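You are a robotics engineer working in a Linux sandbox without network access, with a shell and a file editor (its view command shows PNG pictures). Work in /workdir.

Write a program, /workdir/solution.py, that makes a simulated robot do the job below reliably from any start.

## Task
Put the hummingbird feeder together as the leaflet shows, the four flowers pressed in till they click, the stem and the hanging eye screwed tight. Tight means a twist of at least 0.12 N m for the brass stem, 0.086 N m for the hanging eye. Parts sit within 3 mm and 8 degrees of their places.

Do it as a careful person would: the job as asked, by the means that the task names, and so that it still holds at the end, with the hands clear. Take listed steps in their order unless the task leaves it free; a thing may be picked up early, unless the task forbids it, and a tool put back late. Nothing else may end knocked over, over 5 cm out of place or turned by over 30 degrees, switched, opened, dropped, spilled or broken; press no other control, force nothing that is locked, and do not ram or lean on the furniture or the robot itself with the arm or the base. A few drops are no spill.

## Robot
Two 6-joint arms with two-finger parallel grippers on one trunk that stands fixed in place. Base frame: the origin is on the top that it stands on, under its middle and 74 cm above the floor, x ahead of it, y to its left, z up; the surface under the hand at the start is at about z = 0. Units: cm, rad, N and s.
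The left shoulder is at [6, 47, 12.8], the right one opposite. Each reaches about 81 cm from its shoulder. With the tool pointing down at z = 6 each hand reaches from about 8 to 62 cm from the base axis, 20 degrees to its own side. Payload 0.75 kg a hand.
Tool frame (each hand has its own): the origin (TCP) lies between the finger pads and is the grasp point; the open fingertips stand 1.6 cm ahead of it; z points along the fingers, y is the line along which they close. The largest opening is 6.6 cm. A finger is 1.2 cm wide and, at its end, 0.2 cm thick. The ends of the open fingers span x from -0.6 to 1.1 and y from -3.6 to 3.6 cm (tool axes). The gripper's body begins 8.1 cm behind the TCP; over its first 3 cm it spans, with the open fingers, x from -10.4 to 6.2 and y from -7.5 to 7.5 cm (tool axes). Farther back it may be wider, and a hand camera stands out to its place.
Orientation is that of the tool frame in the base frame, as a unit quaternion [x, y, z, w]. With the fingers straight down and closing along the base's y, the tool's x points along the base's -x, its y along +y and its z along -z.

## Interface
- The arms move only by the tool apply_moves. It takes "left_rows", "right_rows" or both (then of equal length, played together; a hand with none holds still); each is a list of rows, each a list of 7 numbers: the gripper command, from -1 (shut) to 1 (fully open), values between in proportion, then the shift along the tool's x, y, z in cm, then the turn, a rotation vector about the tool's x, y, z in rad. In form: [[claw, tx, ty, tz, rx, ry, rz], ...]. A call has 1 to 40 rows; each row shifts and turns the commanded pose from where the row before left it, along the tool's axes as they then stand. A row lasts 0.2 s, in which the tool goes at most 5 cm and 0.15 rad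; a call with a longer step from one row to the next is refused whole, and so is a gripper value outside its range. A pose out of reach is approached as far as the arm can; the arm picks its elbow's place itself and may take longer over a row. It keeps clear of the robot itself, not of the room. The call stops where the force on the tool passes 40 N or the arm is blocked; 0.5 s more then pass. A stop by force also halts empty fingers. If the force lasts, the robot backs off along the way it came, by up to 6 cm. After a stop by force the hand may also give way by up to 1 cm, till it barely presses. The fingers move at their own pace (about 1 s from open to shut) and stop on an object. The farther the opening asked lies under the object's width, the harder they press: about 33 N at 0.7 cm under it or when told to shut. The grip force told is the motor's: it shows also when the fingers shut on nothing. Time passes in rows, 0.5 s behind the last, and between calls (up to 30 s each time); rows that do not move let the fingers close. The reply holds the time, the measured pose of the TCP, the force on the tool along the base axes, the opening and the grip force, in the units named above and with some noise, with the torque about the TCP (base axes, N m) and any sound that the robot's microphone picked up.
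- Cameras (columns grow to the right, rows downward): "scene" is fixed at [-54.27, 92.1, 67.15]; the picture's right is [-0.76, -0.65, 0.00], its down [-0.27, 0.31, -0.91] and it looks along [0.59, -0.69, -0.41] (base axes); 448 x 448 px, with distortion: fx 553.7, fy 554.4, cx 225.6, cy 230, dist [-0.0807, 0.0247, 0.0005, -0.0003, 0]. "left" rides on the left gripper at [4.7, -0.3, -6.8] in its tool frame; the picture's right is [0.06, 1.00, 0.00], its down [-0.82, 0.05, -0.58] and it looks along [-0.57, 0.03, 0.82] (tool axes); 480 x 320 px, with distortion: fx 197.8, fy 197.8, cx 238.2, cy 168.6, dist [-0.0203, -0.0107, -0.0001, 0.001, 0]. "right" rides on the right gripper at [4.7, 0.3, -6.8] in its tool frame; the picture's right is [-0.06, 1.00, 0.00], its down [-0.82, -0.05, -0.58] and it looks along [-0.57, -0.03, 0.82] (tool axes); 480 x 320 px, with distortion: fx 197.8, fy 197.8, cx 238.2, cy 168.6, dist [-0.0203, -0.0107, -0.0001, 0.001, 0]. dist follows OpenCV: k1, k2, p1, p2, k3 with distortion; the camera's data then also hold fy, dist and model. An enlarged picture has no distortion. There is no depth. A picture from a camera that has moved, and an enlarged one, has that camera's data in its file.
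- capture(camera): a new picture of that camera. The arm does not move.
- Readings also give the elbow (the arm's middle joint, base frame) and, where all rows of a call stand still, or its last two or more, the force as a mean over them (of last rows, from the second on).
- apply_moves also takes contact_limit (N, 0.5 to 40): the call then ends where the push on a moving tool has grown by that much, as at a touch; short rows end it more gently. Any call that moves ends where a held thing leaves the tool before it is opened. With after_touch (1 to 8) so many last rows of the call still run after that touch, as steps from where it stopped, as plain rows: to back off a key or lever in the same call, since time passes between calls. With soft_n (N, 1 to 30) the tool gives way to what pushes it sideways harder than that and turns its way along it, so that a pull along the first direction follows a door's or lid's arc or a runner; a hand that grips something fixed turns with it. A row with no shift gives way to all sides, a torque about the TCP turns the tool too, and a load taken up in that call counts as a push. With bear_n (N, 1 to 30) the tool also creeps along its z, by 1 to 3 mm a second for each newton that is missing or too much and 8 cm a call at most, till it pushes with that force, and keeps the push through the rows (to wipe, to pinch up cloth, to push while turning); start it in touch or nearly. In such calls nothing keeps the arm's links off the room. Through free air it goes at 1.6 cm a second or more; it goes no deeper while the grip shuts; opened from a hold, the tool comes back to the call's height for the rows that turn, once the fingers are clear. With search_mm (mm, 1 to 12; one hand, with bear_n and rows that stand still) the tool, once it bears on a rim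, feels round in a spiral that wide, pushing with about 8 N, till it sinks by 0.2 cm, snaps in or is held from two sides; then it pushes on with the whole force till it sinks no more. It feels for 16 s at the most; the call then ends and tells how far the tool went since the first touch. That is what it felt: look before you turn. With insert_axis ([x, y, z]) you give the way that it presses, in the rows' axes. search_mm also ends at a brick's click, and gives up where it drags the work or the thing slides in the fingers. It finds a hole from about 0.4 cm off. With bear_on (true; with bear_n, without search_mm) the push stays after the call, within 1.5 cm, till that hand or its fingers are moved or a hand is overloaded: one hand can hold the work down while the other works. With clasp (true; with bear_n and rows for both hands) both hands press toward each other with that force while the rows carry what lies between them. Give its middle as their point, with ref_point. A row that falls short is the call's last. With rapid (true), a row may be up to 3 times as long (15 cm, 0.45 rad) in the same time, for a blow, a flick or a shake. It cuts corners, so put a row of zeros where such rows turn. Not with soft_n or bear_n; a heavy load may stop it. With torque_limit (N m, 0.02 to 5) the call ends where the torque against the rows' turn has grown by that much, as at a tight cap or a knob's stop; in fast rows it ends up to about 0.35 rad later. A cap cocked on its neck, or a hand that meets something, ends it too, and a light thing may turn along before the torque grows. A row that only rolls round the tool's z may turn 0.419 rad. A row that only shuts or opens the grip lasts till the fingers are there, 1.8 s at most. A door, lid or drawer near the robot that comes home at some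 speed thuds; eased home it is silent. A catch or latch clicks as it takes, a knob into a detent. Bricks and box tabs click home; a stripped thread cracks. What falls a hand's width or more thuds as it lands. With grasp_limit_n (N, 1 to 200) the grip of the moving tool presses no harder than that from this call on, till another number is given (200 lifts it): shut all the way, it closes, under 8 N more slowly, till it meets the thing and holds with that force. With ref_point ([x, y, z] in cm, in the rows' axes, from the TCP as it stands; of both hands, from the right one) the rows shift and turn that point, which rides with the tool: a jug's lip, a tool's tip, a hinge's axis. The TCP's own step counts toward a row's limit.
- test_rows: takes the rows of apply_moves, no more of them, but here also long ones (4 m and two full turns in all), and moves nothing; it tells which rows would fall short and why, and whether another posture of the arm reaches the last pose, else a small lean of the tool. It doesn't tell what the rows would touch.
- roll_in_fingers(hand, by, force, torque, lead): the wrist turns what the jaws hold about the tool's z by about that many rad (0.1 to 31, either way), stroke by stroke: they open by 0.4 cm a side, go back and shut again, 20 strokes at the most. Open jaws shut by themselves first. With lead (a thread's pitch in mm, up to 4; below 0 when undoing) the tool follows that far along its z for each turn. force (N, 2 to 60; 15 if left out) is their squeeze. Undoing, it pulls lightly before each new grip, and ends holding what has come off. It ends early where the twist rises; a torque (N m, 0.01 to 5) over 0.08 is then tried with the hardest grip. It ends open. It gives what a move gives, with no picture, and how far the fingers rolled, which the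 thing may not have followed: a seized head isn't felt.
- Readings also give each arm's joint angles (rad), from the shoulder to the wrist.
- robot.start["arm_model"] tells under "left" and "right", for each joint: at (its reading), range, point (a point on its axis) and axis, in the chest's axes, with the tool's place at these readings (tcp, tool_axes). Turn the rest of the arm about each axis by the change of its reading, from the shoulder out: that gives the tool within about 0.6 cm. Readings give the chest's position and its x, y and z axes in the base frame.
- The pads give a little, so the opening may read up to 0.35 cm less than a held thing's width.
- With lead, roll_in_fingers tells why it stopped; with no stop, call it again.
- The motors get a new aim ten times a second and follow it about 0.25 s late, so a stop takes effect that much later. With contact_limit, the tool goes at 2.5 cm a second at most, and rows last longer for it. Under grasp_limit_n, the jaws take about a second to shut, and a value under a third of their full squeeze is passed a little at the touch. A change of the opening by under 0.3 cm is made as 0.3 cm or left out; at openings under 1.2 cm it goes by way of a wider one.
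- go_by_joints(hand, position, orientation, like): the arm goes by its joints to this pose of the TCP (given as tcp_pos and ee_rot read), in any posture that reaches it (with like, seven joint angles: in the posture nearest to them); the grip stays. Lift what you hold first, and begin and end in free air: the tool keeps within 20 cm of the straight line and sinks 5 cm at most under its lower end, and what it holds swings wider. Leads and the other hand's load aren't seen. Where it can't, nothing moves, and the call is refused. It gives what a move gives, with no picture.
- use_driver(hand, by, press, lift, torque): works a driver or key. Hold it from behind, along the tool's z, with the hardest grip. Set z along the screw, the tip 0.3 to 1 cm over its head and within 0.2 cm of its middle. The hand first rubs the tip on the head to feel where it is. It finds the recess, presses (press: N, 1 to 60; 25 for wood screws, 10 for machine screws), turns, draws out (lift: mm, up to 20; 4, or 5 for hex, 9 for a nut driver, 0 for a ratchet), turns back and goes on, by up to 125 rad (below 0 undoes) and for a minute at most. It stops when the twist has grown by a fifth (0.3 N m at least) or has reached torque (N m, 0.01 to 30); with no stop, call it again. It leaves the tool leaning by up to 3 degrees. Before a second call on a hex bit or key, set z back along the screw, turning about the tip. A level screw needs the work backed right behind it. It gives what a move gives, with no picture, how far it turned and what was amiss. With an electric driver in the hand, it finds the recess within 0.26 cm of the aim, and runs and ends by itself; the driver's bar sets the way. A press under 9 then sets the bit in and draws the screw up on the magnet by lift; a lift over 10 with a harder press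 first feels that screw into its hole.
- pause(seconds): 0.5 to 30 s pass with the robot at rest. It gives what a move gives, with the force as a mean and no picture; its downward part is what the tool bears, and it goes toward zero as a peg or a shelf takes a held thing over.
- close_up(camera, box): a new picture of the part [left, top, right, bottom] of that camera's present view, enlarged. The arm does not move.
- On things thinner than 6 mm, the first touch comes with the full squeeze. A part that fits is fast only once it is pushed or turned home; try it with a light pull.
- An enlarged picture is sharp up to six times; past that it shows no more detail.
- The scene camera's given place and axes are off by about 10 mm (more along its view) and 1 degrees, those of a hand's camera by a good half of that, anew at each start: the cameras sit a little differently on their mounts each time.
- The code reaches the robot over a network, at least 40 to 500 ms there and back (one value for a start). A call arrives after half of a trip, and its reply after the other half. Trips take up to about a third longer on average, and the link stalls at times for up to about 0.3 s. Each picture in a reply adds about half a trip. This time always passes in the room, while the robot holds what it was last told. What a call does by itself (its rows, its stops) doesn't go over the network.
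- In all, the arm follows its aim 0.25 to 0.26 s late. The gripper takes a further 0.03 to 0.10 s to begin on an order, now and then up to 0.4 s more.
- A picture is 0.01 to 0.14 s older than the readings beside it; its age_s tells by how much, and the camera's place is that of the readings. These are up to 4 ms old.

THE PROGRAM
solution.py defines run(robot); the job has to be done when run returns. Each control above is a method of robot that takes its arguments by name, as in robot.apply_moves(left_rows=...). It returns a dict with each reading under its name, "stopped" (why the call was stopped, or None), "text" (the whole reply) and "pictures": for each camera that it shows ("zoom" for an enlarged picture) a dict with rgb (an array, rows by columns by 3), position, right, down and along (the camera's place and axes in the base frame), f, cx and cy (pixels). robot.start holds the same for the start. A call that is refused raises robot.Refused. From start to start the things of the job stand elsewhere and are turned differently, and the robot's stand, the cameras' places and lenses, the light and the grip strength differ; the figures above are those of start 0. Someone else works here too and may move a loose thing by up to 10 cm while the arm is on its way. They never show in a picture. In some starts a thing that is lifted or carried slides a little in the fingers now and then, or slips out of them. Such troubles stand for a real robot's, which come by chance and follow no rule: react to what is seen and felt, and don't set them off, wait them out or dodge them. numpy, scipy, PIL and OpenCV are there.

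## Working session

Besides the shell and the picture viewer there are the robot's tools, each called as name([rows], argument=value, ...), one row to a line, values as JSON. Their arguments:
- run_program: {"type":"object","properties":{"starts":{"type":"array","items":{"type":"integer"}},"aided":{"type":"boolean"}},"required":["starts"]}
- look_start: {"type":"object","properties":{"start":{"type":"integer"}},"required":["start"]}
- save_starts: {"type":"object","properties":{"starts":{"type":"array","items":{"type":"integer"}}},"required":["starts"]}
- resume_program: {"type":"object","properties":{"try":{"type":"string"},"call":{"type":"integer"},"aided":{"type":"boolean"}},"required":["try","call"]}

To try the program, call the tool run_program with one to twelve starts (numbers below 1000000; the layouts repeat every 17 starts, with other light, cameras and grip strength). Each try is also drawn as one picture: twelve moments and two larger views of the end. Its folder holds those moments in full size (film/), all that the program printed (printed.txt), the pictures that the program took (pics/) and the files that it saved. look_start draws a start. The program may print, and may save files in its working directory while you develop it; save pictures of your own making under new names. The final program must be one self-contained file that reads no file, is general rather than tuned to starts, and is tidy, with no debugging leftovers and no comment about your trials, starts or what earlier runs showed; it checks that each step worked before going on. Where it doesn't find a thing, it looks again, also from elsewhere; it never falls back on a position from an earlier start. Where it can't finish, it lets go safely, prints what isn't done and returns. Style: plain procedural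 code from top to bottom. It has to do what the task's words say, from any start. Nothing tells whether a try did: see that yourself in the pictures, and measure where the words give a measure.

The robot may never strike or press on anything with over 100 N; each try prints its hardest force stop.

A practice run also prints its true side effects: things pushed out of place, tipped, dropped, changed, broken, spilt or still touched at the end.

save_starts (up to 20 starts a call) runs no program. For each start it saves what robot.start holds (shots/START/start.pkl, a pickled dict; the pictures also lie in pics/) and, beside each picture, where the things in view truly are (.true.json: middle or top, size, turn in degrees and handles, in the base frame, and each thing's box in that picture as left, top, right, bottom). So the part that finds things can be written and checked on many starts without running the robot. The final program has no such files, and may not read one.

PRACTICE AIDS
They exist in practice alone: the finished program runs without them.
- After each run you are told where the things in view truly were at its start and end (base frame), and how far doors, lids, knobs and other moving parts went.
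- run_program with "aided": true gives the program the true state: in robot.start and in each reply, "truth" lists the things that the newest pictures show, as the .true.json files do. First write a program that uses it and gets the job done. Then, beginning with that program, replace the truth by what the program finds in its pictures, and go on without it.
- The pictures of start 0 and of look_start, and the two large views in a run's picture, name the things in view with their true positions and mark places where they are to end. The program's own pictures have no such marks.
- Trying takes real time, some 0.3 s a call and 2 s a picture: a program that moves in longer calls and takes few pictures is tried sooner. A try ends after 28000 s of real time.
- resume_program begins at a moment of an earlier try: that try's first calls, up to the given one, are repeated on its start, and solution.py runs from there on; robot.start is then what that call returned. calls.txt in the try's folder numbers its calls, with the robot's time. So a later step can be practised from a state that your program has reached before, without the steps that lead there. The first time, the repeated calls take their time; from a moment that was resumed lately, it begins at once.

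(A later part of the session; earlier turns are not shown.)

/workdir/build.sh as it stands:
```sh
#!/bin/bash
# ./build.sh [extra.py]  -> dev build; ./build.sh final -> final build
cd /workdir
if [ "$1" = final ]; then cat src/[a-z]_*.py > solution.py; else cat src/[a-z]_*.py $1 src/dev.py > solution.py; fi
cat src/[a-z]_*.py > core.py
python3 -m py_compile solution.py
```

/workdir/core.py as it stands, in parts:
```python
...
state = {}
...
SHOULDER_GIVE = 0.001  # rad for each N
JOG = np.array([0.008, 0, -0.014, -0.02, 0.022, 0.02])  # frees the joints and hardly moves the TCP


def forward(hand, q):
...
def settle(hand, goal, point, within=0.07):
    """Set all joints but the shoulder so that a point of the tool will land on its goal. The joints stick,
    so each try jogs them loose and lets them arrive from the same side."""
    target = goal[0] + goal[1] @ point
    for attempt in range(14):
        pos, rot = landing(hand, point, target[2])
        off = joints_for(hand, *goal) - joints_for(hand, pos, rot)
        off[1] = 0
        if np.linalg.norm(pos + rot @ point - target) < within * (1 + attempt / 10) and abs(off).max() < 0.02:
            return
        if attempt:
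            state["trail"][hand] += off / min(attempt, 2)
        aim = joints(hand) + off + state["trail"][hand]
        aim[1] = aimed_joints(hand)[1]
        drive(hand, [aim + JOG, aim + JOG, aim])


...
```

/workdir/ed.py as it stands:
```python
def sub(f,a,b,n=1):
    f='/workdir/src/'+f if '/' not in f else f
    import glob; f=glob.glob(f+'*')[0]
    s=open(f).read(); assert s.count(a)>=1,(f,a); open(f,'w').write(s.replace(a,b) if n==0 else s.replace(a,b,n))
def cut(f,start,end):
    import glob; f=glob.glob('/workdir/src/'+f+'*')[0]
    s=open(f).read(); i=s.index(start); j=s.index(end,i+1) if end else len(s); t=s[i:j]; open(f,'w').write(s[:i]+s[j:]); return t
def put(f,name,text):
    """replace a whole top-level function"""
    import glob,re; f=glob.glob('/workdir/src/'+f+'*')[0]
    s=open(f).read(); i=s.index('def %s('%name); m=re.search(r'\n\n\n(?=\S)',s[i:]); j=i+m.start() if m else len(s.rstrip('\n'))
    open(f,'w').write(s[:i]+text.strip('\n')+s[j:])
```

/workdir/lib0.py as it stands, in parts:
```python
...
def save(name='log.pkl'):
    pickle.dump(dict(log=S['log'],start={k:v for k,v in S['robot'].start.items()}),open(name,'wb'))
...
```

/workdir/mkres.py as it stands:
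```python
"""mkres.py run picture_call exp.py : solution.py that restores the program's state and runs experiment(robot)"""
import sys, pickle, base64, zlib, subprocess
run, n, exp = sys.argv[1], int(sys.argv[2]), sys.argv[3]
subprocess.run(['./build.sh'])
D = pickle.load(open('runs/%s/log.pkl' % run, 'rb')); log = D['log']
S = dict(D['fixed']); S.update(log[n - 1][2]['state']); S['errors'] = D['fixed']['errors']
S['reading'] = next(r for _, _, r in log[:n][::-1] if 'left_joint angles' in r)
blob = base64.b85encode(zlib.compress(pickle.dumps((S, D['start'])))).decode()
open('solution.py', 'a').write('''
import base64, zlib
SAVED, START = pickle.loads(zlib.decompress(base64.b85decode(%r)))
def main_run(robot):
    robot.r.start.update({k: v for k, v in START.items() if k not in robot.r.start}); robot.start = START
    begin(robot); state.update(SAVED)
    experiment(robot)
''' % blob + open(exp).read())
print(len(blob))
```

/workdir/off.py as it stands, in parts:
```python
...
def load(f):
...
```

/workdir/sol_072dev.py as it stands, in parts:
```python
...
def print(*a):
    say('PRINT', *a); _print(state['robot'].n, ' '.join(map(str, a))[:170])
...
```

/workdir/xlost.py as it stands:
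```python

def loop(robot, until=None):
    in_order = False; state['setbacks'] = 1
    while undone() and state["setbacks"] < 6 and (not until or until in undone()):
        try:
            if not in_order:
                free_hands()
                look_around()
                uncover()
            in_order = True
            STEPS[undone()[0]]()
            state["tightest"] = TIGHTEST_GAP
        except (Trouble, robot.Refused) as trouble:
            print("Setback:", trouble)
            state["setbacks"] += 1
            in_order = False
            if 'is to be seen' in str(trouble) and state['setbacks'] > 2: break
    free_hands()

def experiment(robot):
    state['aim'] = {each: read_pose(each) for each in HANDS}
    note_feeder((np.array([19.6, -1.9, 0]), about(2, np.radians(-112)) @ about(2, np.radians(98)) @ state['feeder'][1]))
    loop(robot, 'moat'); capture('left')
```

View /workdir/runs/077_start78/film.png

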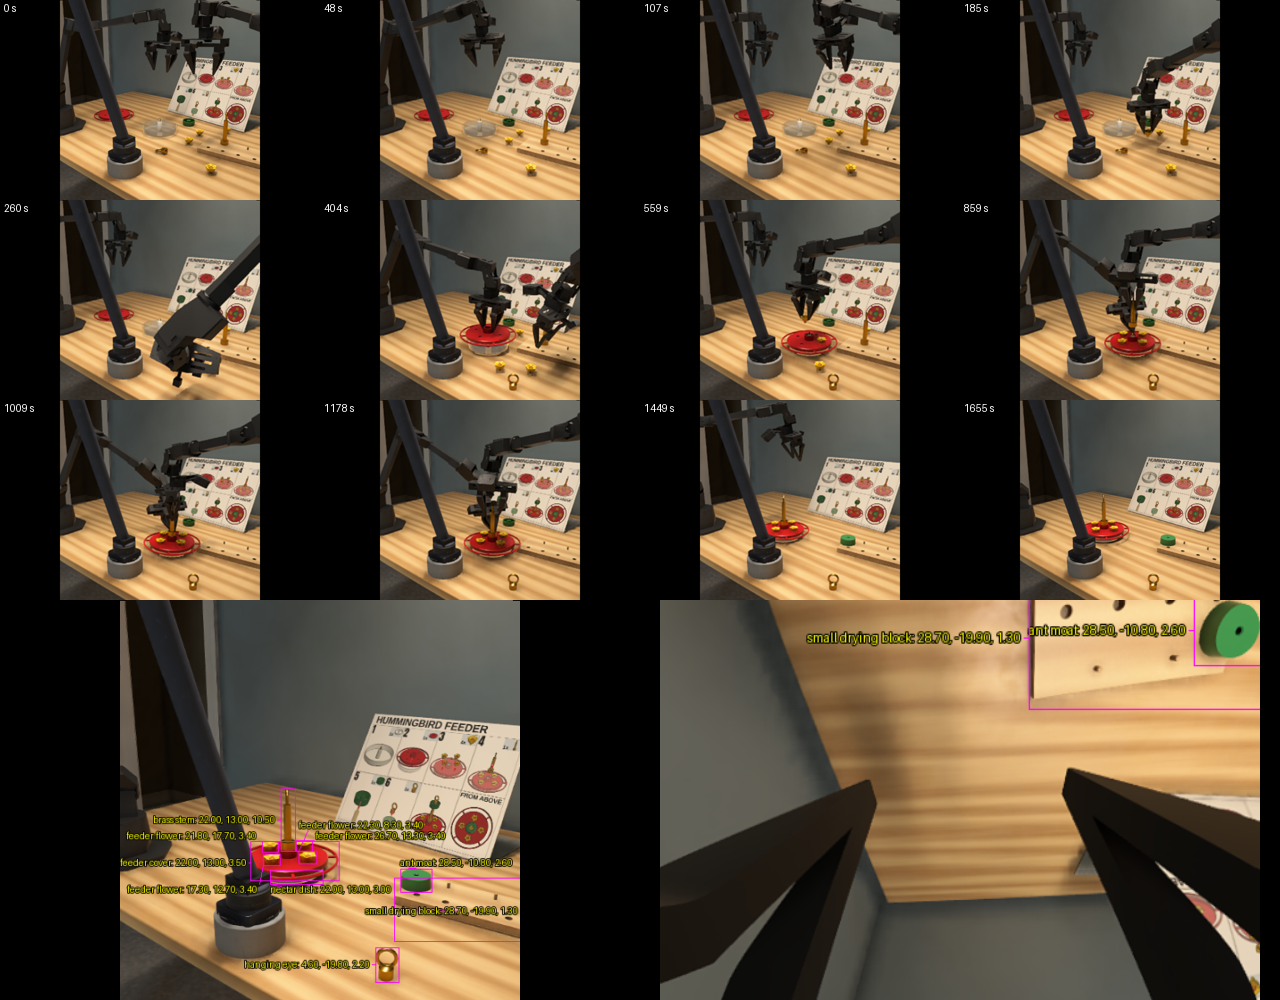

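```bash
cd /workdir && export OMP_NUM_THREADS=1 OPENBLAS_NUM_THREADS=1 && python3 - <<'E'
import pickle, numpy as np
np.set_printoptions(precision=2, suppress=True, linewidth=170)
D = pickle.load(open('runs/077_start78/log.pkl', 'rb'))
for n, (name, kw, r) in enumerate(D['log'], 1):
    if 123 <= n <= 148 or n in (160, 175, 193):
        if 'left_rows' in kw: print(n, len(kw['left_rows']), np.array(r['left_tcp_pos']), np.delete(r['left_joint angles'], 2), np.array(r['left_wrist_force']), np.sum(kw['left_rows'], axis=0)[1:], r['stopped'])
print(D['log'][128][2].get('state', {}).get('trail'), D['fixed']['errors']['left'][:6])
E
```

```text
123 16 [28.19 -9.7  14.86] [ 1.29  0.54  1.18 -0.36  0.88 -2.45] [-4.6 17.8 -1.7] [-2.47  8.94  2.32 -0.12  0.06  0.61] None
124 6 [ 28.4  -10.33   8.61] [ 1.29  0.61  1.28 -0.42  0.71 -2.36] [-0.8 -4.9  4.7] [-3.83 -0.41  5.72  0.    0.   -0.01] None
127 4 [28.54 -9.9   5.66] [ 1.28  0.63  1.36 -0.52  0.6  -2.23] [ 0.7 -4.9  5.5] [-1.83 -0.55  2.32 -0.    0.03 -0.02] None
130 24 [-8.06 35.1  49.02] [ 0.36 -0.97  1.84  1.76  2.18  0.16] [ 2.8  0.6 -7.5] [-21.23 -48.44 -34.6    0.51  -1.95  -2.28] None
131 23 [-8.16 35.1  48.93] [ 0.37 -0.97  1.84  1.75  2.17  0.16] [ 1.4 -0.3 -2.5] [  7.72  13.11 -37.76  -0.69  -2.12   1.69] None
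132 16 [-34.83  51.94  58.03] [ 3.05 -0.11  1.74  2.66  1.22 -0.94] [12.2  2.3 -5.7] [14.22 -5.84 23.41  1.52  0.83 -0.67] None
133 18 [-33.55  50.77  58.58] [ 3.06 -0.2   1.81  2.73  1.12 -1.06] [-12.9  -2.3   3.7] [-20.71 -22.06  -3.16  -0.5   -1.6    1.35] None
134 15 [-33.82  51.04  57.62] [ 3.06 -0.22  1.83  2.71  1.09 -1.1 ] [-13.3  -2.6   3.7] [21.82 13.97 -1.96 -1.16  0.17  1.1 ] None
135 10 [-31.16  54.19  49.4 ] [ 3.06  0.02  1.9   2.58  1.79 -0.42] [5.2 0.6 2.1] [ 4.22  6.61 -7.21  0.16  0.41 -0.88] None
136 14 [-44.45  58.25  29.31] [ 3.06  0.1   1.67  1.31  0.93 -0.06] [13.8  0.2 -3.8] [-9.9  21.94  2.39 -1.51 -0.39  0.13] None
137 13 [-44.7   53.22  32.65] [ 2.9   0.17  1.62  1.55  1.17 -1.61] [ 8.9  1.9 -1.8] [-3.66 -0.63 -4.33  0.25 -0.11  1.37] None
138 9 [-43.35  46.12  21.93] [ 2.78  0.16  1.88  1.5   1.   -2.57] [-10.5  -5.9  -2.7] [10.88  1.48 -4.21 -0.18  0.24  0.75] None
139 8 [-37.91  41.63   8.11] [ 2.77  0.15  2.26  1.74  0.57 -3.06] [-1.8 -2.5  3.7] [ 15.13 -10.92   0.43  -0.05   0.51   0.04] None
140 11 [-31.15  51.53   1.02] [ 3.06  0.15  2.48  1.93  0.42 -3.03] [-2.7 -1.   4.1] [ -4.31 -28.31   9.25   0.51   0.19  -0.25] None
141 15 [-30.9   51.71   0.83] [ 3.06  0.15  2.48  1.93  0.42 -3.02] [-1.3  0.5  2.1] [-42.27 -13.13   9.73   0.56  -0.43   0.22] None
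142 17 [-30.61  51.84   0.66] [ 3.06  0.15  2.48  1.88  0.42 -2.98] [-2.1 -1.1 -4.3] [-37.5   30.95 -14.92  -0.37  -0.28   0.78] None
143 20 [-28.1   26.93  62.13] [ 2.52 -0.37  1.36  0.42  0.46 -2.01] [ 4.7  4.7 -7.4] [  8.14  54.56 -25.04  -1.22   0.49   0.58] None
144 2 [-28.42  25.81  61.74] [ 2.49 -0.35  1.36  0.46  0.46 -2.05] [  6.6   5.6 -12.5] [ 0.6  -0.45  0.55  0.01  0.01 -0.  ] None
145 2 [-28.83  25.13  61.5 ] [ 2.49 -0.33  1.35  0.45  0.46 -2.04] [  5.3   7.  -12.2] [ 0.58 -0.44  0.54  0.01  0.01 -0.  ] None
146 2 [-29.11  24.28  61.22] [ 2.47 -0.31  1.34  0.47  0.46 -2.05] [  5.8   7.5 -10. ] [ 0.57 -0.44  0.53  0.01  0.01 -0.  ] None
147 2 [-29.25  23.42  61.02] [ 2.46 -0.29  1.32  0.46  0.46 -2.04] [  7.1   6.8 -13.7] [ 0.56 -0.43  0.52  0.01  0.01 -0.  ] None
148 2 [-29.65  22.77  60.64] [ 2.45 -0.28  1.32  0.47  0.46 -2.05] [  6.1   6.6 -13.2] [ 0.56 -0.42  0.52  0.01  0.01 -0.  ] None
160 2 [-31.56  14.16  56.66] [ 2.33 -0.09  1.21  0.52  0.48 -2.07] [  6.   11.4 -13.9] [ 0.48 -0.36  0.44  0.01  0.01 -0.  ] None
175 2 [-32.58   5.04  51.45] [ 2.23  0.12  1.07  0.5   0.51 -2.04] [  8.4  14.3 -12.5] [ 0.42 -0.32  0.39  0.01  0.01 -0.  ] None
193 2 [-32.45  -4.08  45.46] [ 2.15  0.38  0.84  0.4   0.58 -1.93] [ 10.6  19.1 -13.7] [ 0.37 -0.28  0.35  0.01  0.01 -0.  ] None
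{'left': array([ 0.89,  0.  ,  3.5 ,  0.51, -1.99, -7.15]), 'right': array([ 0.  ,  0.  ,  0.  , -0.01,  0.  ,  0.02])} [-0.01  0.   -0.    0.05 -0.    0.  ]
```

```bash
cd /workdir && export OMP_NUM_THREADS=1 OPENBLAS_NUM_THREADS=1 && python3 - <<'E'
import pickle, numpy as np, glob
np.set_printoptions(precision=3, suppress=True, linewidth=170)
T = []
for f in glob.glob('runs/06[29]_start*/log.pkl'):
    D = pickle.load(open(f, 'rb'))
    T += [t for _, _, r in D['log'] if 'state' in r and 'trail' in r['state'] for t in r['state']['trail'].values()]
T = np.abs(T); print(len(T)); print(np.percentile(T, [50, 99, 99.9, 100], axis=0))
E
```

```text
9128
[[0.002 0.    0.005 0.005 0.005 0.005]
 [0.012 0.    0.026 0.028 0.021 0.029]
 [0.016 0.    0.038 0.036 0.029 0.04 ]
 [0.018 0.    0.039 0.049 0.029 0.043]]
```

```bash
cd /workdir && export OMP_NUM_THREADS=1 OPENBLAS_NUM_THREADS=1 && python3 - <<'E'
from ed import *
sub('b', '''            state["trail"][hand] += off / min(attempt, 2)
''', '''            state["trail"][hand] = np.clip(state["trail"][hand] + off / min(attempt, 2), -MOST_TRAIL, MOST_TRAIL)
''')
sub('b', '''hardly moves the TCP
''', '''hardly moves the TCP
MOST_TRAIL = np.array([0.025, 0, 0.05, 0.06, 0.05, 0.06])  # rad by which friction can hold a joint back from its aim
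''')
E
./build.sh && sed -i "s/^    state\['aim'\] = {each/    state['reading'] = robot.r.start\n    state['aim'] = {each/" xlost.py && tail -6 xlost.py && python3 mkres.py 074_start78 836 xlost.py
```

```text
def experiment(robot):
    state['reading'] = robot.r.start
    state['aim'] = {each: read_pose(each) for each in HANDS}
    note_feeder((np.array([19.6, -1.9, 0]), about(2, np.radians(-112)) @ about(2, np.radians(98)) @ state['feeder'][1]))
    loop(robot, 'moat'); capture('left')
20875
```

resume_program(try="072_start78", call=892, aided=true)

```text
start 78: the program ran to its end; ended at 2206 s after 387 calls; force stops 0; side effects: none; picture: runs/078_start78/film.png
truly, at the start (base frame, cm): nectar dish middle [28.5, 10.6, 3.0], turned 154.0 degrees; feeder cover middle [31.3, 41.4, 1.4], turned -100.0 degrees; ant moat middle [43.1, 6.4, 1.0], turned 172.0 degrees; feeder flower middle [26.2, -4.5, 1.1], turned -30.0 degrees; feeder flower middle [13.8, -19.8, 1.1], turned -19.0 degrees; feeder flower middle [44.3, -10.6, 1.1], turned -151.0 degrees; feeder flower middle [35.3, -3.6, 1.1], turned -101.0 degrees; brass stem middle [31.1, -15.7, 7.3], turned 95.0 degrees; hanging eye middle [15.2, -0.8, 0.7], turned 180.0 degrees; small drying block middle [28.7, -20.0, 1.3], turned -85.0 degrees; feeder leaflet middle [60.4, 3.8, 13.3], turned -96.0 degrees
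truly, at the end (base frame, cm): nectar dish middle [19.2, -2.2, 3.0], turned -138.0 degrees; feeder cover middle [19.2, -2.3, 3.5], turned -111.0 degrees; ant moat middle [19.3, -2.2, 14.3], turned -30.0 degrees; feeder flower middle [23.6, -4.0, 3.4], turned -55.0 degrees; feeder flower middle [17.5, -6.7, 3.4], turned -16.0 degrees; feeder flower middle [20.9, 2.1, 3.4], turned -42.0 degrees; feeder flower middle [14.8, -0.6, 3.4], turned -174.0 degrees; brass stem middle [19.2, -2.2, 10.5], turned -126.0 degrees; hanging eye middle [4.6, -19.8, 2.2], turned 119.0 degrees; small drying block middle [28.7, -19.9, 1.3], turned -85.0 degrees
60 Setback: no hand can get at the moat
114 Setback: no hand can get at the moat
168 Setback: no hand can get at the moat
263 Setback: the moat is not where it was
387 calls 387 real 864 cpu 83 clock 2206.2
```

```bash
cd /workdir && ./build.sh && cp solution.py sol_079dev.py && ./build.sh final && cp solution.py sol_079final.py && rm -rf src_old_079 && cp -r src src_old_079 && diff sol_072final.py solution.py | grep '^>' | cut -c1-150; grep -cE "truth|pickle|DEV" solution.py
```

```text
> MOST_TRAIL = np.array([0.025, 0, 0.05, 0.06, 0.05, 0.06])  # rad by which friction can hold a joint back from its aim
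>             state["trail"][hand] = np.clip(state["trail"][hand] + off / min(attempt, 2), -MOST_TRAIL, MOST_TRAIL)
>     """The share of a part's edges that a picture must show; those of the clear dish are faint, the moat's are bold."""
>     return {"dish": 0.15, "moat": 0.45}.get(kind, 0.3)
> def sight_top(part, pose, views):
>     """The feeder's pose, shifted to where the pictures show its top: the moat, or the stem from its shoulder up."""
>     model, seat = single(part["kind"]), compose(pose, part["seat"])
>     if part["kind"] == "moat":
>         fits = [fit(model, seat, views, [0.3, 0.3, 0.1], 0.02)]
>     else:
>         model = dict(model, edges=model["edges"][model["edges"][:, 2] > 8.4])
>         fits = [fit(model, shifted(seat, by), views, [0.1, 0.1, 0.05], 0.002) for by in (0, *circle(0.13, 0, 6))]
>     return shifted(pose, max(fits, key=lambda each: each[1])[0][0] - seat[0])
> 
> 
>     tops = [part for part in fitted("stem") + fitted("moat") if part.get("fast")]
>     return sight_top(tops[-1], pose, views) if tops else pose
>         swung = kind == "moat" and tipped(sight_held(capture(hand), part)) > 0.15  # it gives way in its light grip
>         height = top + placed(part["held"][0], tool_pose(hand))[2] - placed(foot, goal)[2]
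>         if (touches and (height < inside or in_line(part, height))) if kind in SCREWS else height < inside and not swung:
> def still_held(part):
>     """Whether the fingers still have a part, by its width or else by sight; they may have shut on something else."""
>     for check in (check_grip, lambda held: sight_held(capture(held["hand"]), held)):
>         with suppress(Trouble):
>             check(part)
>             return opening(part["hand"]) > 0.3
>     return False
> 
> 
> def unload(hand, part):
>     """Put the held part aside; failing that, lower it where it is till it rests, and let go."""
>     park(OTHER[hand])
>     with suppress(Trouble):
>         sight_held(capture(hand), part)
>     try:
>         put_aside(hand, part)
>     except Trouble:
>         if "held" in part:
>             sink(hand, TIP, 0.5, 9, 0.5)
>             let_go(hand, part)
> 
> 
>         if load_of(hand) and not still_held(load_of(hand)):
>             load_of(hand).pop("held")
>         if not load_of(hand):
>         pos = tool_pose(hand)[0]
>     for hand in filter(load_of, HANDS):
>         unload(hand, load_of(hand))
0
```

run_program(starts=[85,86,87,88,89,90,91,92,93,95], aided=false)

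```text
start 85: the program ran to its end; ended at 2338 s after 1351 calls; force stops 0; side effects: none; picture: runs/079_start85/film.png
truly, at the start (base frame, cm): nectar dish middle [32.3, 7.9, 3.0], turned 132.0 degrees; feeder cover middle [31.5, 34.2, 1.4], turned -57.0 degrees; ant moat middle [14.0, 7.8, 1.0], turned -138.0 degrees; feeder flower middle [30.0, -29.6, 1.1], turned 136.0 degrees; feeder flower middle [13.5, -4.1, 1.1], turned -121.0 degrees; feeder flower middle [35.8, -8.6, 1.1], turned 147.0 degrees; feeder flower middle [38.1, -19.8, 1.1], turned -6.0 degrees; brass stem middle [29.3, -11.5, 7.3], turned 90.0 degrees; hanging eye middle [18.0, -27.6, 0.7], turned -154.0 degrees; small drying block middle [26.5, -15.5, 1.3], turned -90.0 degrees; feeder leaflet middle [62.8, 7.6, 13.3], turned -89.0 degrees
truly, at the end (base frame, cm): feeder cover middle [17.4, 2.3, 3.5], turned -73.0 degrees; ant moat middle [17.4, 2.3, 14.3], turned -171.0 degrees; feeder flower middle [16.0, 6.8, 3.4], turned 65.0 degrees; feeder flower middle [18.8, -2.2, 3.4], turned -49.0 degrees; feeder flower middle [12.9, 0.9, 3.4], turned 28.0 degrees; brass stem middle [17.5, 2.4, 10.5], turned -147.0 degrees; hanging eye middle [17.5, 2.4, 17.5], turned 170.0 degrees; small drying block middle [26.5, -15.5, 1.3], turned -90.0 degrees
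The feeder is put together.

start 86: the program ran to its end; ended at 2383 s after 1397 calls; force stops 1, the hardest at 40 N; side effects: none; picture: runs/079_start86/film.png
truly, at the start (base frame, cm): nectar dish middle [22.9, -6.8, 3.0], turned 40.0 degrees; feeder cover middle [23.4, 26.4, 1.4], turned 143.0 degrees; ant moat middle [39.9, -22.1, 1.0], turned -90.0 degrees; feeder flower middle [41.9, -15.5, 1.1], turned -153.0 degrees; feeder flower middle [11.5, -21.8, 1.1], turned 176.0 degrees; feeder flower middle [39.6, -38.4, 1.1], turned -109.0 degrees; feeder flower middle [49.8, -28.4, 1.1], turned -20.0 degrees; brass stem middle [29.4, -30.5, 7.3], turned 97.0 degrees; hanging eye middle [39.8, -9.4, 0.7], turned -58.0 degrees; small drying block middle [27.1, -34.9, 1.3], turned -83.0 degrees
truly, at the end (base frame, cm): nectar dish middle [18.6, 0.4, 3.0], turned -84.0 degrees; feeder cover middle [18.6, 0.3, 3.4], turned 157.0 degrees; ant moat middle [18.7, 0.4, 14.3], turned 11.0 degrees; feeder flower middle [22.9, -1.5, 3.4], turned -170.0 degrees; feeder flower middle [14.2, 2.1, 3.4], turned 69.0 degrees; feeder flower middle [16.7, -4.0, 3.4], turned -54.0 degrees; feeder flower middle [20.4, 4.7, 3.4], turned -7.0 degrees; brass stem middle [18.6, 0.4, 10.5], turned -143.0 degrees; hanging eye middle [18.6, 0.4, 17.5], turned -78.0 degrees; small drying block middle [27.2, -34.8, 1.3], turned -83.0 degrees
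Setback: the right arm was stopped: stopped in row 2 (left hand): the force on the tool passed its limit at 40 N (the readings are from after the stop); the commanded pose is now the measured one
The feeder is put together.

start 87: the program ran to its end; ended at 1891 s after 1274 calls; force stops 0; side effects: none; picture: runs/079_start87/film.png
truly, at the start (base frame, cm): nectar dish middle [27.5, 2.5, 3.0], turned -81.0 degrees; feeder cover middle [27.5, 26.9, 1.4], turned 140.0 degrees; ant moat middle [44.0, -4.3, 1.0], turned 80.0 degrees; feeder flower middle [11.8, -18.2, 1.1], turned 129.0 degrees; feeder flower middle [48.7, -17.4, 1.1], turned -152.0 degrees; feeder flower middle [25.2, -41.4, 1.1], turned 120.0 degrees; feeder flower middle [30.6, -10.1, 1.1], turned -125.0 degrees; brass stem middle [29.8, -21.4, 7.3], turned 93.0 degrees; hanging eye middle [34.4, -31.0, 0.7], turned -144.0 degrees; feeder leaflet middle [62.4, -5.8, 13.3], turned -90.0 degrees; small drying block middle [27.2, -25.6, 1.3], turned -87.0 degrees
truly, at the end (base frame, cm): nectar dish middle [19.4, -0.3, 3.0], turned -27.0 degrees; feeder cover middle [19.3, -0.3, 3.4], turned 163.0 degrees; ant moat middle [19.4, -0.3, 14.3], turned 166.0 degrees; feeder flower middle [18.0, -4.8, 3.4], turned 120.0 degrees; feeder flower middle [14.8, 1.1, 3.4], turned 81.0 degrees; feeder flower middle [20.7, 4.2, 3.4], turned 19.0 degrees; brass stem middle [19.4, -0.3, 10.5], turned -150.0 degrees; hanging eye middle [19.4, -0.3, 17.5], turned -21.0 degrees; small drying block middle [27.4, -25.6, 1.3], turned -87.0 degrees
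The feeder is put together.

start 88: the program ran to its end; ended at 1814 s after 1132 calls; force stops 0; side effects: none; picture: runs/079_start88/film.png
truly, at the start (base frame, cm): nectar dish middle [23.5, 5.5, 3.0], turned -93.0 degrees; feeder cover middle [23.2, 34.6, 1.4], turned -171.0 degrees; ant moat middle [9.2, -27.4, 1.0], turned -17.0 degrees; feeder flower middle [16.0, -15.4, 1.1], turned 33.0 degrees; feeder flower middle [21.1, -37.4, 1.1], turned 41.0 degrees; feeder flower middle [17.9, -28.0, 1.1], turned 112.0 degrees; feeder flower middle [10.0, -7.8, 1.1], turned -168.0 degrees; brass stem middle [30.5, -17.4, 7.3], turned 87.0 degrees; hanging eye middle [37.1, -22.7, 0.7], turned -11.0 degrees; small drying block middle [27.5, -21.2, 1.3], turned -93.0 degrees; feeder leaflet middle [60.2, 13.3, 13.3], turned -87.0 degrees
truly, at the end (base frame, cm): nectar dish middle [19.6, -0.2, 3.0], turned -11.0 degrees; feeder cover middle [19.6, -0.3, 3.4], turned 166.0 degrees; ant moat middle [19.7, -0.2, 14.3], turned 73.0 degrees; feeder flower middle [18.5, -4.8, 3.4], turned 38.0 degrees; feeder flower middle [24.2, -1.4, 3.4], turned -175.0 degrees; feeder flower middle [15.0, 0.9, 3.4], turned 46.0 degrees; feeder flower middle [20.7, 4.3, 3.4], turned 93.0 degrees; brass stem middle [19.6, -0.2, 10.5], turned -162.0 degrees; hanging eye middle [19.6, -0.2, 17.5], turned -75.0 degrees; small drying block middle [27.5, -21.2, 1.3], turned -93.0 degrees; feeder leaflet middle [60.2, 13.3, 13.3], turned -87.0 degrees
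The feeder is put together.

start 89: the program ran to its end; ended at 2093 s after 1329 calls; force stops 0; side effects: none; picture: runs/079_start89/film.png
truly, at the start (base frame, cm): nectar dish middle [33.5, 3.1, 3.0], turned -95.0 degrees; feeder cover middle [23.8, 30.0, 1.4], turned -24.0 degrees; ant moat middle [40.7, -23.2, 1.0], turned 21.0 degrees; feeder flower middle [12.0, -19.7, 1.1], turned -59.0 degrees; feeder flower middle [21.3, 2.7, 1.1], turned 32.0 degrees; feeder flower middle [7.7, 3.3, 1.1], turned 65.0 degrees; feeder flower middle [30.7, -37.3, 1.1], turned -75.0 degrees; brass stem middle [29.3, -16.5, 7.3], turned 90.0 degrees; hanging eye middle [17.5, -16.3, 0.7], turned -5.0 degrees; small drying block middle [26.5, -20.5, 1.3], turned -90.0 degrees; feeder leaflet middle [60.0, -0.6, 13.3], turned -96.0 degrees
truly, at the end (base frame, cm): nectar dish middle [19.5, 0.2, 3.0], turned -38.0 degrees; feeder cover middle [19.4, 0.1, 3.4], turned -10.0 degrees; ant moat middle [19.5, 0.2, 14.3], turned 24.0 degrees; feeder flower middle [14.8, 0.9, 3.4], turned -122.0 degrees; feeder flower middle [20.2, 4.7, 3.4], turned -15.0 degrees; feeder flower middle [24.1, -0.7, 3.4], turned 140.0 degrees; feeder flower middle [18.7, -4.5, 3.4], turned -1.0 degrees; brass stem middle [19.5, 0.2, 10.5], turned -168.0 degrees; hanging eye middle [19.5, 0.2, 17.5], turned 100.0 degrees; small drying block middle [26.5, -20.5, 1.3], turned -90.0 degrees
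The feeder is put together.

start 90: the program ran to its end; ended at 1951 s after 1173 calls; force stops 0; side effects: none; picture: runs/079_start90/film.png
truly, at the start (base frame, cm): nectar dish middle [21.1, 3.8, 3.0], turned 73.0 degrees; feeder cover middle [19.2, 28.9, 1.4], turned -88.0 degrees; ant moat middle [42.6, 6.0, 1.0], turned 175.0 degrees; feeder flower middle [37.1, -16.7, 1.1], turned 137.0 degrees; feeder flower middle [37.4, -9.3, 1.1], turned 28.0 degrees; feeder flower middle [13.3, -15.8, 1.1], turned 69.0 degrees; feeder flower middle [4.7, -18.8, 1.1], turned 24.0 degrees; brass stem middle [29.3, -16.5, 7.3], turned 90.0 degrees; hanging eye middle [28.3, -33.8, 0.7], turned 65.0 degrees; feeder leaflet middle [59.8, -2.0, 13.3], turned -85.0 degrees; small drying block middle [26.5, -20.5, 1.3], turned -90.0 degrees
truly, at the end (base frame, cm): nectar dish middle [19.1, -1.3, 3.0], turned 66.0 degrees; feeder cover middle [19.1, -1.3, 3.5], turned -168.0 degrees; ant moat middle [19.1, -1.2, 14.3], turned 59.0 degrees; feeder flower middle [18.1, 3.3, 3.4], turned 34.0 degrees; feeder flower middle [23.7, -0.3, 3.4], turned 139.0 degrees; feeder flower middle [20.0, -5.9, 3.4], turned 88.0 degrees; feeder flower middle [14.5, -2.3, 3.4], turned -31.0 degrees; brass stem middle [19.1, -1.3, 10.5], turned -137.0 degrees; hanging eye middle [19.1, -1.3, 17.5], turned -15.0 degrees; small drying block middle [26.6, -20.4, 1.3], turned -90.0 degrees
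The feeder is put together.

start 91: the program ran to its end; ended at 1817 s after 1214 calls; force stops 0; side effects: none; picture: runs/079_start91/film.png
truly, at the start (base frame, cm): nectar dish middle [18.4, 4.9, 3.0], turned -67.0 degrees; feeder cover middle [31.2, 31.6, 1.4], turned 5.0 degrees; ant moat middle [36.9, -24.2, 1.0], turned 144.0 degrees; feeder flower middle [16.7, -11.2, 1.1], turned -28.0 degrees; feeder flower middle [40.0, -12.2, 1.1], turned 125.0 degrees; feeder flower middle [39.3, 2.9, 1.1], turned -11.0 degrees; feeder flower middle [10.5, -15.4, 1.1], turned 0.0 degrees; brass stem middle [29.3, -16.5, 7.3], turned 90.0 degrees; hanging eye middle [25.1, -19.7, 2.3], turned 88.0 degrees; small drying block middle [26.5, -20.5, 1.3], turned -90.0 degrees; feeder leaflet middle [60.4, -0.5, 13.3], turned -95.0 degrees
truly, at the end (base frame, cm): nectar dish middle [19.6, -0.8, 3.0], turned 32.0 degrees; feeder cover middle [19.6, -0.8, 3.4], turned 0.0 degrees; ant moat middle [19.7, -0.8, 14.3], turned 34.0 degrees; feeder flower middle [24.3, -0.7, 3.4], turned -104.0 degrees; feeder flower middle [14.9, -0.8, 3.4], turned 66.0 degrees; feeder flower middle [19.6, 3.9, 3.4], turned -60.0 degrees; feeder flower middle [19.7, -5.5, 3.4], turned 27.0 degrees; brass stem middle [19.6, -0.8, 10.5], turned -146.0 degrees; hanging eye middle [19.6, -0.8, 17.5], turned 114.0 degrees; small drying block middle [26.5, -20.2, 1.3], turned -90.0 degrees
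The feeder is put together.

start 92: the program ran to its end; ended at 2420 s after 1437 calls; force stops 0; side effects: none; picture: runs/079_start92/film.png
truly, at the start (base frame, cm): nectar dish middle [29.7, 6.0, 3.0], turned -85.0 degrees; feeder cover middle [22.2, 27.9, 1.4], turned 68.0 degrees; ant moat middle [16.9, 10.3, 1.0], turned 93.0 degrees; feeder flower middle [38.9, -20.3, 1.1], turned 134.0 degrees; feeder flower middle [20.9, -30.4, 0.9], turned 145.0 degrees; feeder flower middle [42.0, 15.7, 1.1], turned -138.0 degrees; feeder flower middle [37.9, -27.2, 1.1], turned 32.0 degrees; brass stem middle [22.9, -14.4, 7.3], turned 87.0 degrees; hanging eye middle [38.3, -16.3, 0.7], turned -1.0 degrees; small drying block middle [19.9, -18.3, 1.3], turned -93.0 degrees; feeder leaflet middle [62.3, 15.2, 13.3], turned -90.0 degrees
truly, at the end (base frame, cm): nectar dish middle [19.7, 0.2, 3.0], turned -15.0 degrees; feeder cover middle [19.7, 0.2, 3.5], turned 95.0 degrees; ant moat middle [19.7, 0.3, 14.3], turned -97.0 degrees; feeder flower middle [15.0, -0.3, 3.4], turned 55.0 degrees; feeder flower middle [24.4, 0.6, 3.4], turned -126.0 degrees; feeder flower middle [19.2, 4.9, 3.4], turned -168.0 degrees; feeder flower middle [20.1, -4.5, 3.4], turned 87.0 degrees; brass stem middle [19.7, 0.2, 10.5], turned 169.0 degrees; hanging eye middle [19.7, 0.2, 17.5], turned -19.0 degrees; small drying block middle [19.9, -18.2, 1.3], turned -93.0 degrees; feeder leaflet middle [62.3, 15.2, 13.3], turned -90.0 degrees
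While lifting: the fingers do not hold the dish as they should
Setback: the flower is not where it was
The feeder is put together.

start 93: the program ran to its end; ended at 1971 s after 1329 calls; force stops 0; side effects: none; picture: runs/079_start93/film.png
truly, at the start (base frame, cm): nectar dish middle [22.5, 2.5, 3.0], turned 28.0 degrees; feeder cover middle [26.5, 31.3, 1.4], turned 6.0 degrees; ant moat middle [42.7, 10.6, 1.0], turned -81.0 degrees; feeder flower middle [37.7, -15.6, 1.1], turned -121.0 degrees; feeder flower middle [39.1, -9.7, 1.1], turned 122.0 degrees; feeder flower middle [36.9, 4.2, 1.1], turned -101.0 degrees; feeder flower middle [17.1, -33.9, 1.1], turned 50.0 degrees; brass stem middle [29.3, -16.5, 7.3], turned 90.0 degrees; hanging eye middle [16.4, -23.5, 0.7], turned 126.0 degrees; small drying block middle [26.5, -20.5, 1.3], turned -90.0 degrees; feeder leaflet middle [61.5, 12.7, 13.3], turned -90.0 degrees
truly, at the end (base frame, cm): nectar dish middle [20.7, 1.3, 3.0], turned 4.0 degrees; feeder cover middle [20.7, 1.3, 3.4], turned -2.0 degrees; ant moat middle [20.7, 1.3, 14.3], turned 132.0 degrees; feeder flower middle [25.4, 1.2, 3.4], turned 6.0 degrees; feeder flower middle [20.5, -3.4, 3.4], turned 158.0 degrees; feeder flower middle [20.8, 6.0, 3.4], turned -140.0 degrees; feeder flower middle [16.0, 1.5, 3.4], turned -153.0 degrees; brass stem middle [20.7, 1.3, 10.5], turned -174.0 degrees; hanging eye middle [20.7, 1.3, 17.5], turned 132.0 degrees; small drying block middle [26.5, -20.5, 1.3], turned -90.0 degrees; feeder leaflet middle [61.5, 12.7, 13.3], turned -90.0 degrees
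Setback: the left arm finds no way
The feeder is put together.

start 95: the program ran to its end; ended at 1800 s after 1257 calls; force stops 0; side effects: none; picture: runs/079_start95/film.png
truly, at the start (base frame, cm): nectar dish middle [28.5, 10.6, 3.0], turned 154.0 degrees; feeder cover middle [31.3, 41.4, 1.4], turned -100.0 degrees; ant moat middle [43.1, 6.4, 1.0], turned 172.0 degrees; feeder flower middle [26.2, -4.5, 1.1], turned -30.0 degrees; feeder flower middle [13.8, -19.8, 1.1], turned -19.0 degrees; feeder flower middle [44.3, -10.6, 1.1], turned -151.0 degrees; feeder flower middle [35.3, -3.6, 1.1], turned -101.0 degrees; brass stem middle [31.1, -15.7, 7.3], turned 95.0 degrees; hanging eye middle [15.2, -0.8, 0.7], turned 180.0 degrees; small drying block middle [28.7, -20.0, 1.3], turned -85.0 degrees; feeder leaflet middle [60.4, 3.8, 13.3], turned -96.0 degrees
truly, at the end (base frame, cm): nectar dish middle [19.3, -1.9, 3.0], turned -132.0 degrees; feeder cover middle [19.2, -1.9, 3.4], turned -98.0 degrees; ant moat middle [19.2, -1.9, 14.3], turned 129.0 degrees; feeder flower middle [23.9, -2.6, 3.4], turned 163.0 degrees; feeder flower middle [18.6, -6.6, 3.4], turned -22.0 degrees; feeder flower middle [19.8, 2.7, 3.4], turned -32.0 degrees; feeder flower middle [14.6, -1.3, 3.4], turned 179.0 degrees; brass stem middle [19.3, -1.9, 10.5], turned -144.0 degrees; hanging eye middle [19.3, -1.9, 17.5], turned 106.0 degrees; small drying block middle [28.7, -19.9, 1.3], turned -85.0 degrees
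The feeder is put together.
```

```bash
cd /workdir && cmp solution.py sol_079final.py && cmp solution.py runs/079_start95/solution.py && echo same && python3 - <<'E'
import glob, numpy as np, cv2
from PIL import Image
ims = []
for s in (85, 87, 86):
    fs = sorted([f for f in glob.glob('runs/079_start%d/pics/*.png' % s) if 'zoom' not in f], key=lambda f: int(f.split('/')[-1].split('_')[0]))
    film = sorted(glob.glob('runs/079_start%d/film/*.png' % s))[-1]
    row = [np.array(Image.open(f).convert('RGB').resize((600, 400))) for f in (fs[-1], fs[-9])] + [np.array(Image.open(film).convert('RGB').resize((400, 400)))]
    for im, f in zip(row, (fs[-1], fs[-9], film)): cv2.putText(im, '%d %s' % (s, f.split('/')[-1]), (2, 14), 0, 0.5, (255, 255, 255), 1, cv2.LINE_AA)
    ims.append(np.hstack(row))
Image.fromarray(np.vstack(ims)).save('m1.png')
E
ls runs/079_start86/pics/*.png | sed 's/.*\///; s/_.*//' | sort -n | awk '{if (p && $1-p<=4 && $1-p>=2) c++; else {if (c>12) print "survey ends", p, "from", s; c=0; s=$1}; p=$1}'; for s in 85 86 87 88 89 90 91 92 93 95; do echo $s $(grep -c . runs/079_start$s/printed.txt); done | tr '\n' ';'
```

```text
same
survey ends 955 from 907
85 1;86 2;87 1;88 1;89 1;90 1;91 1;92 3;93 2;95 1;
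```

View /workdir/m1.png

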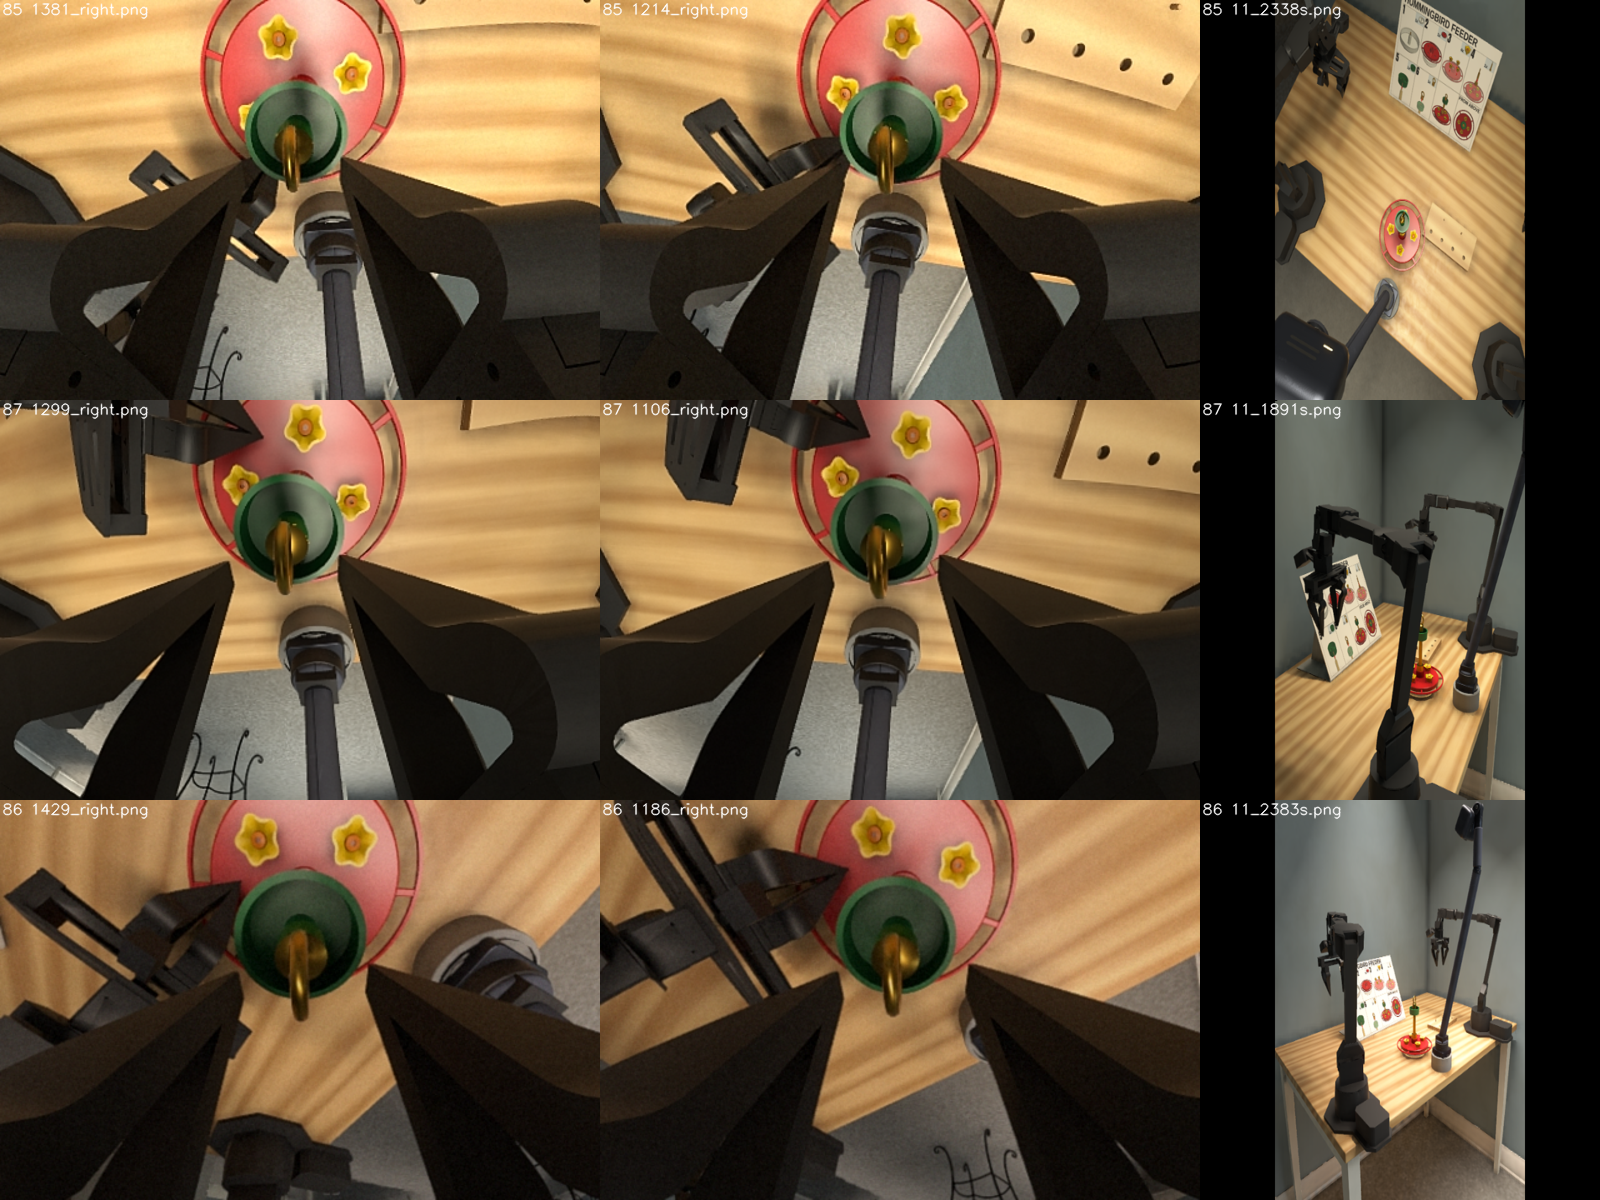

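```bash
cd /workdir && cmp solution.py sol_079final.py && cmp solution.py runs/079_start95/solution.py && python3 -c "import ast;ast.parse(open('solution.py').read());print('identical to the tested file, parses')" && wc -l solution.py && ls -d runs/079_* && grep -nE "truth|open\(|pickle|np\.load|imwrite|\.save\(" solution.py | head
```

```text
identical to the tested file, parses
2129 solution.py
runs/079_start85
runs/079_start86
runs/079_start87
runs/079_start88
runs/079_start89
runs/079_start90
runs/079_start91
runs/079_start92
runs/079_start93
runs/079_start95
```

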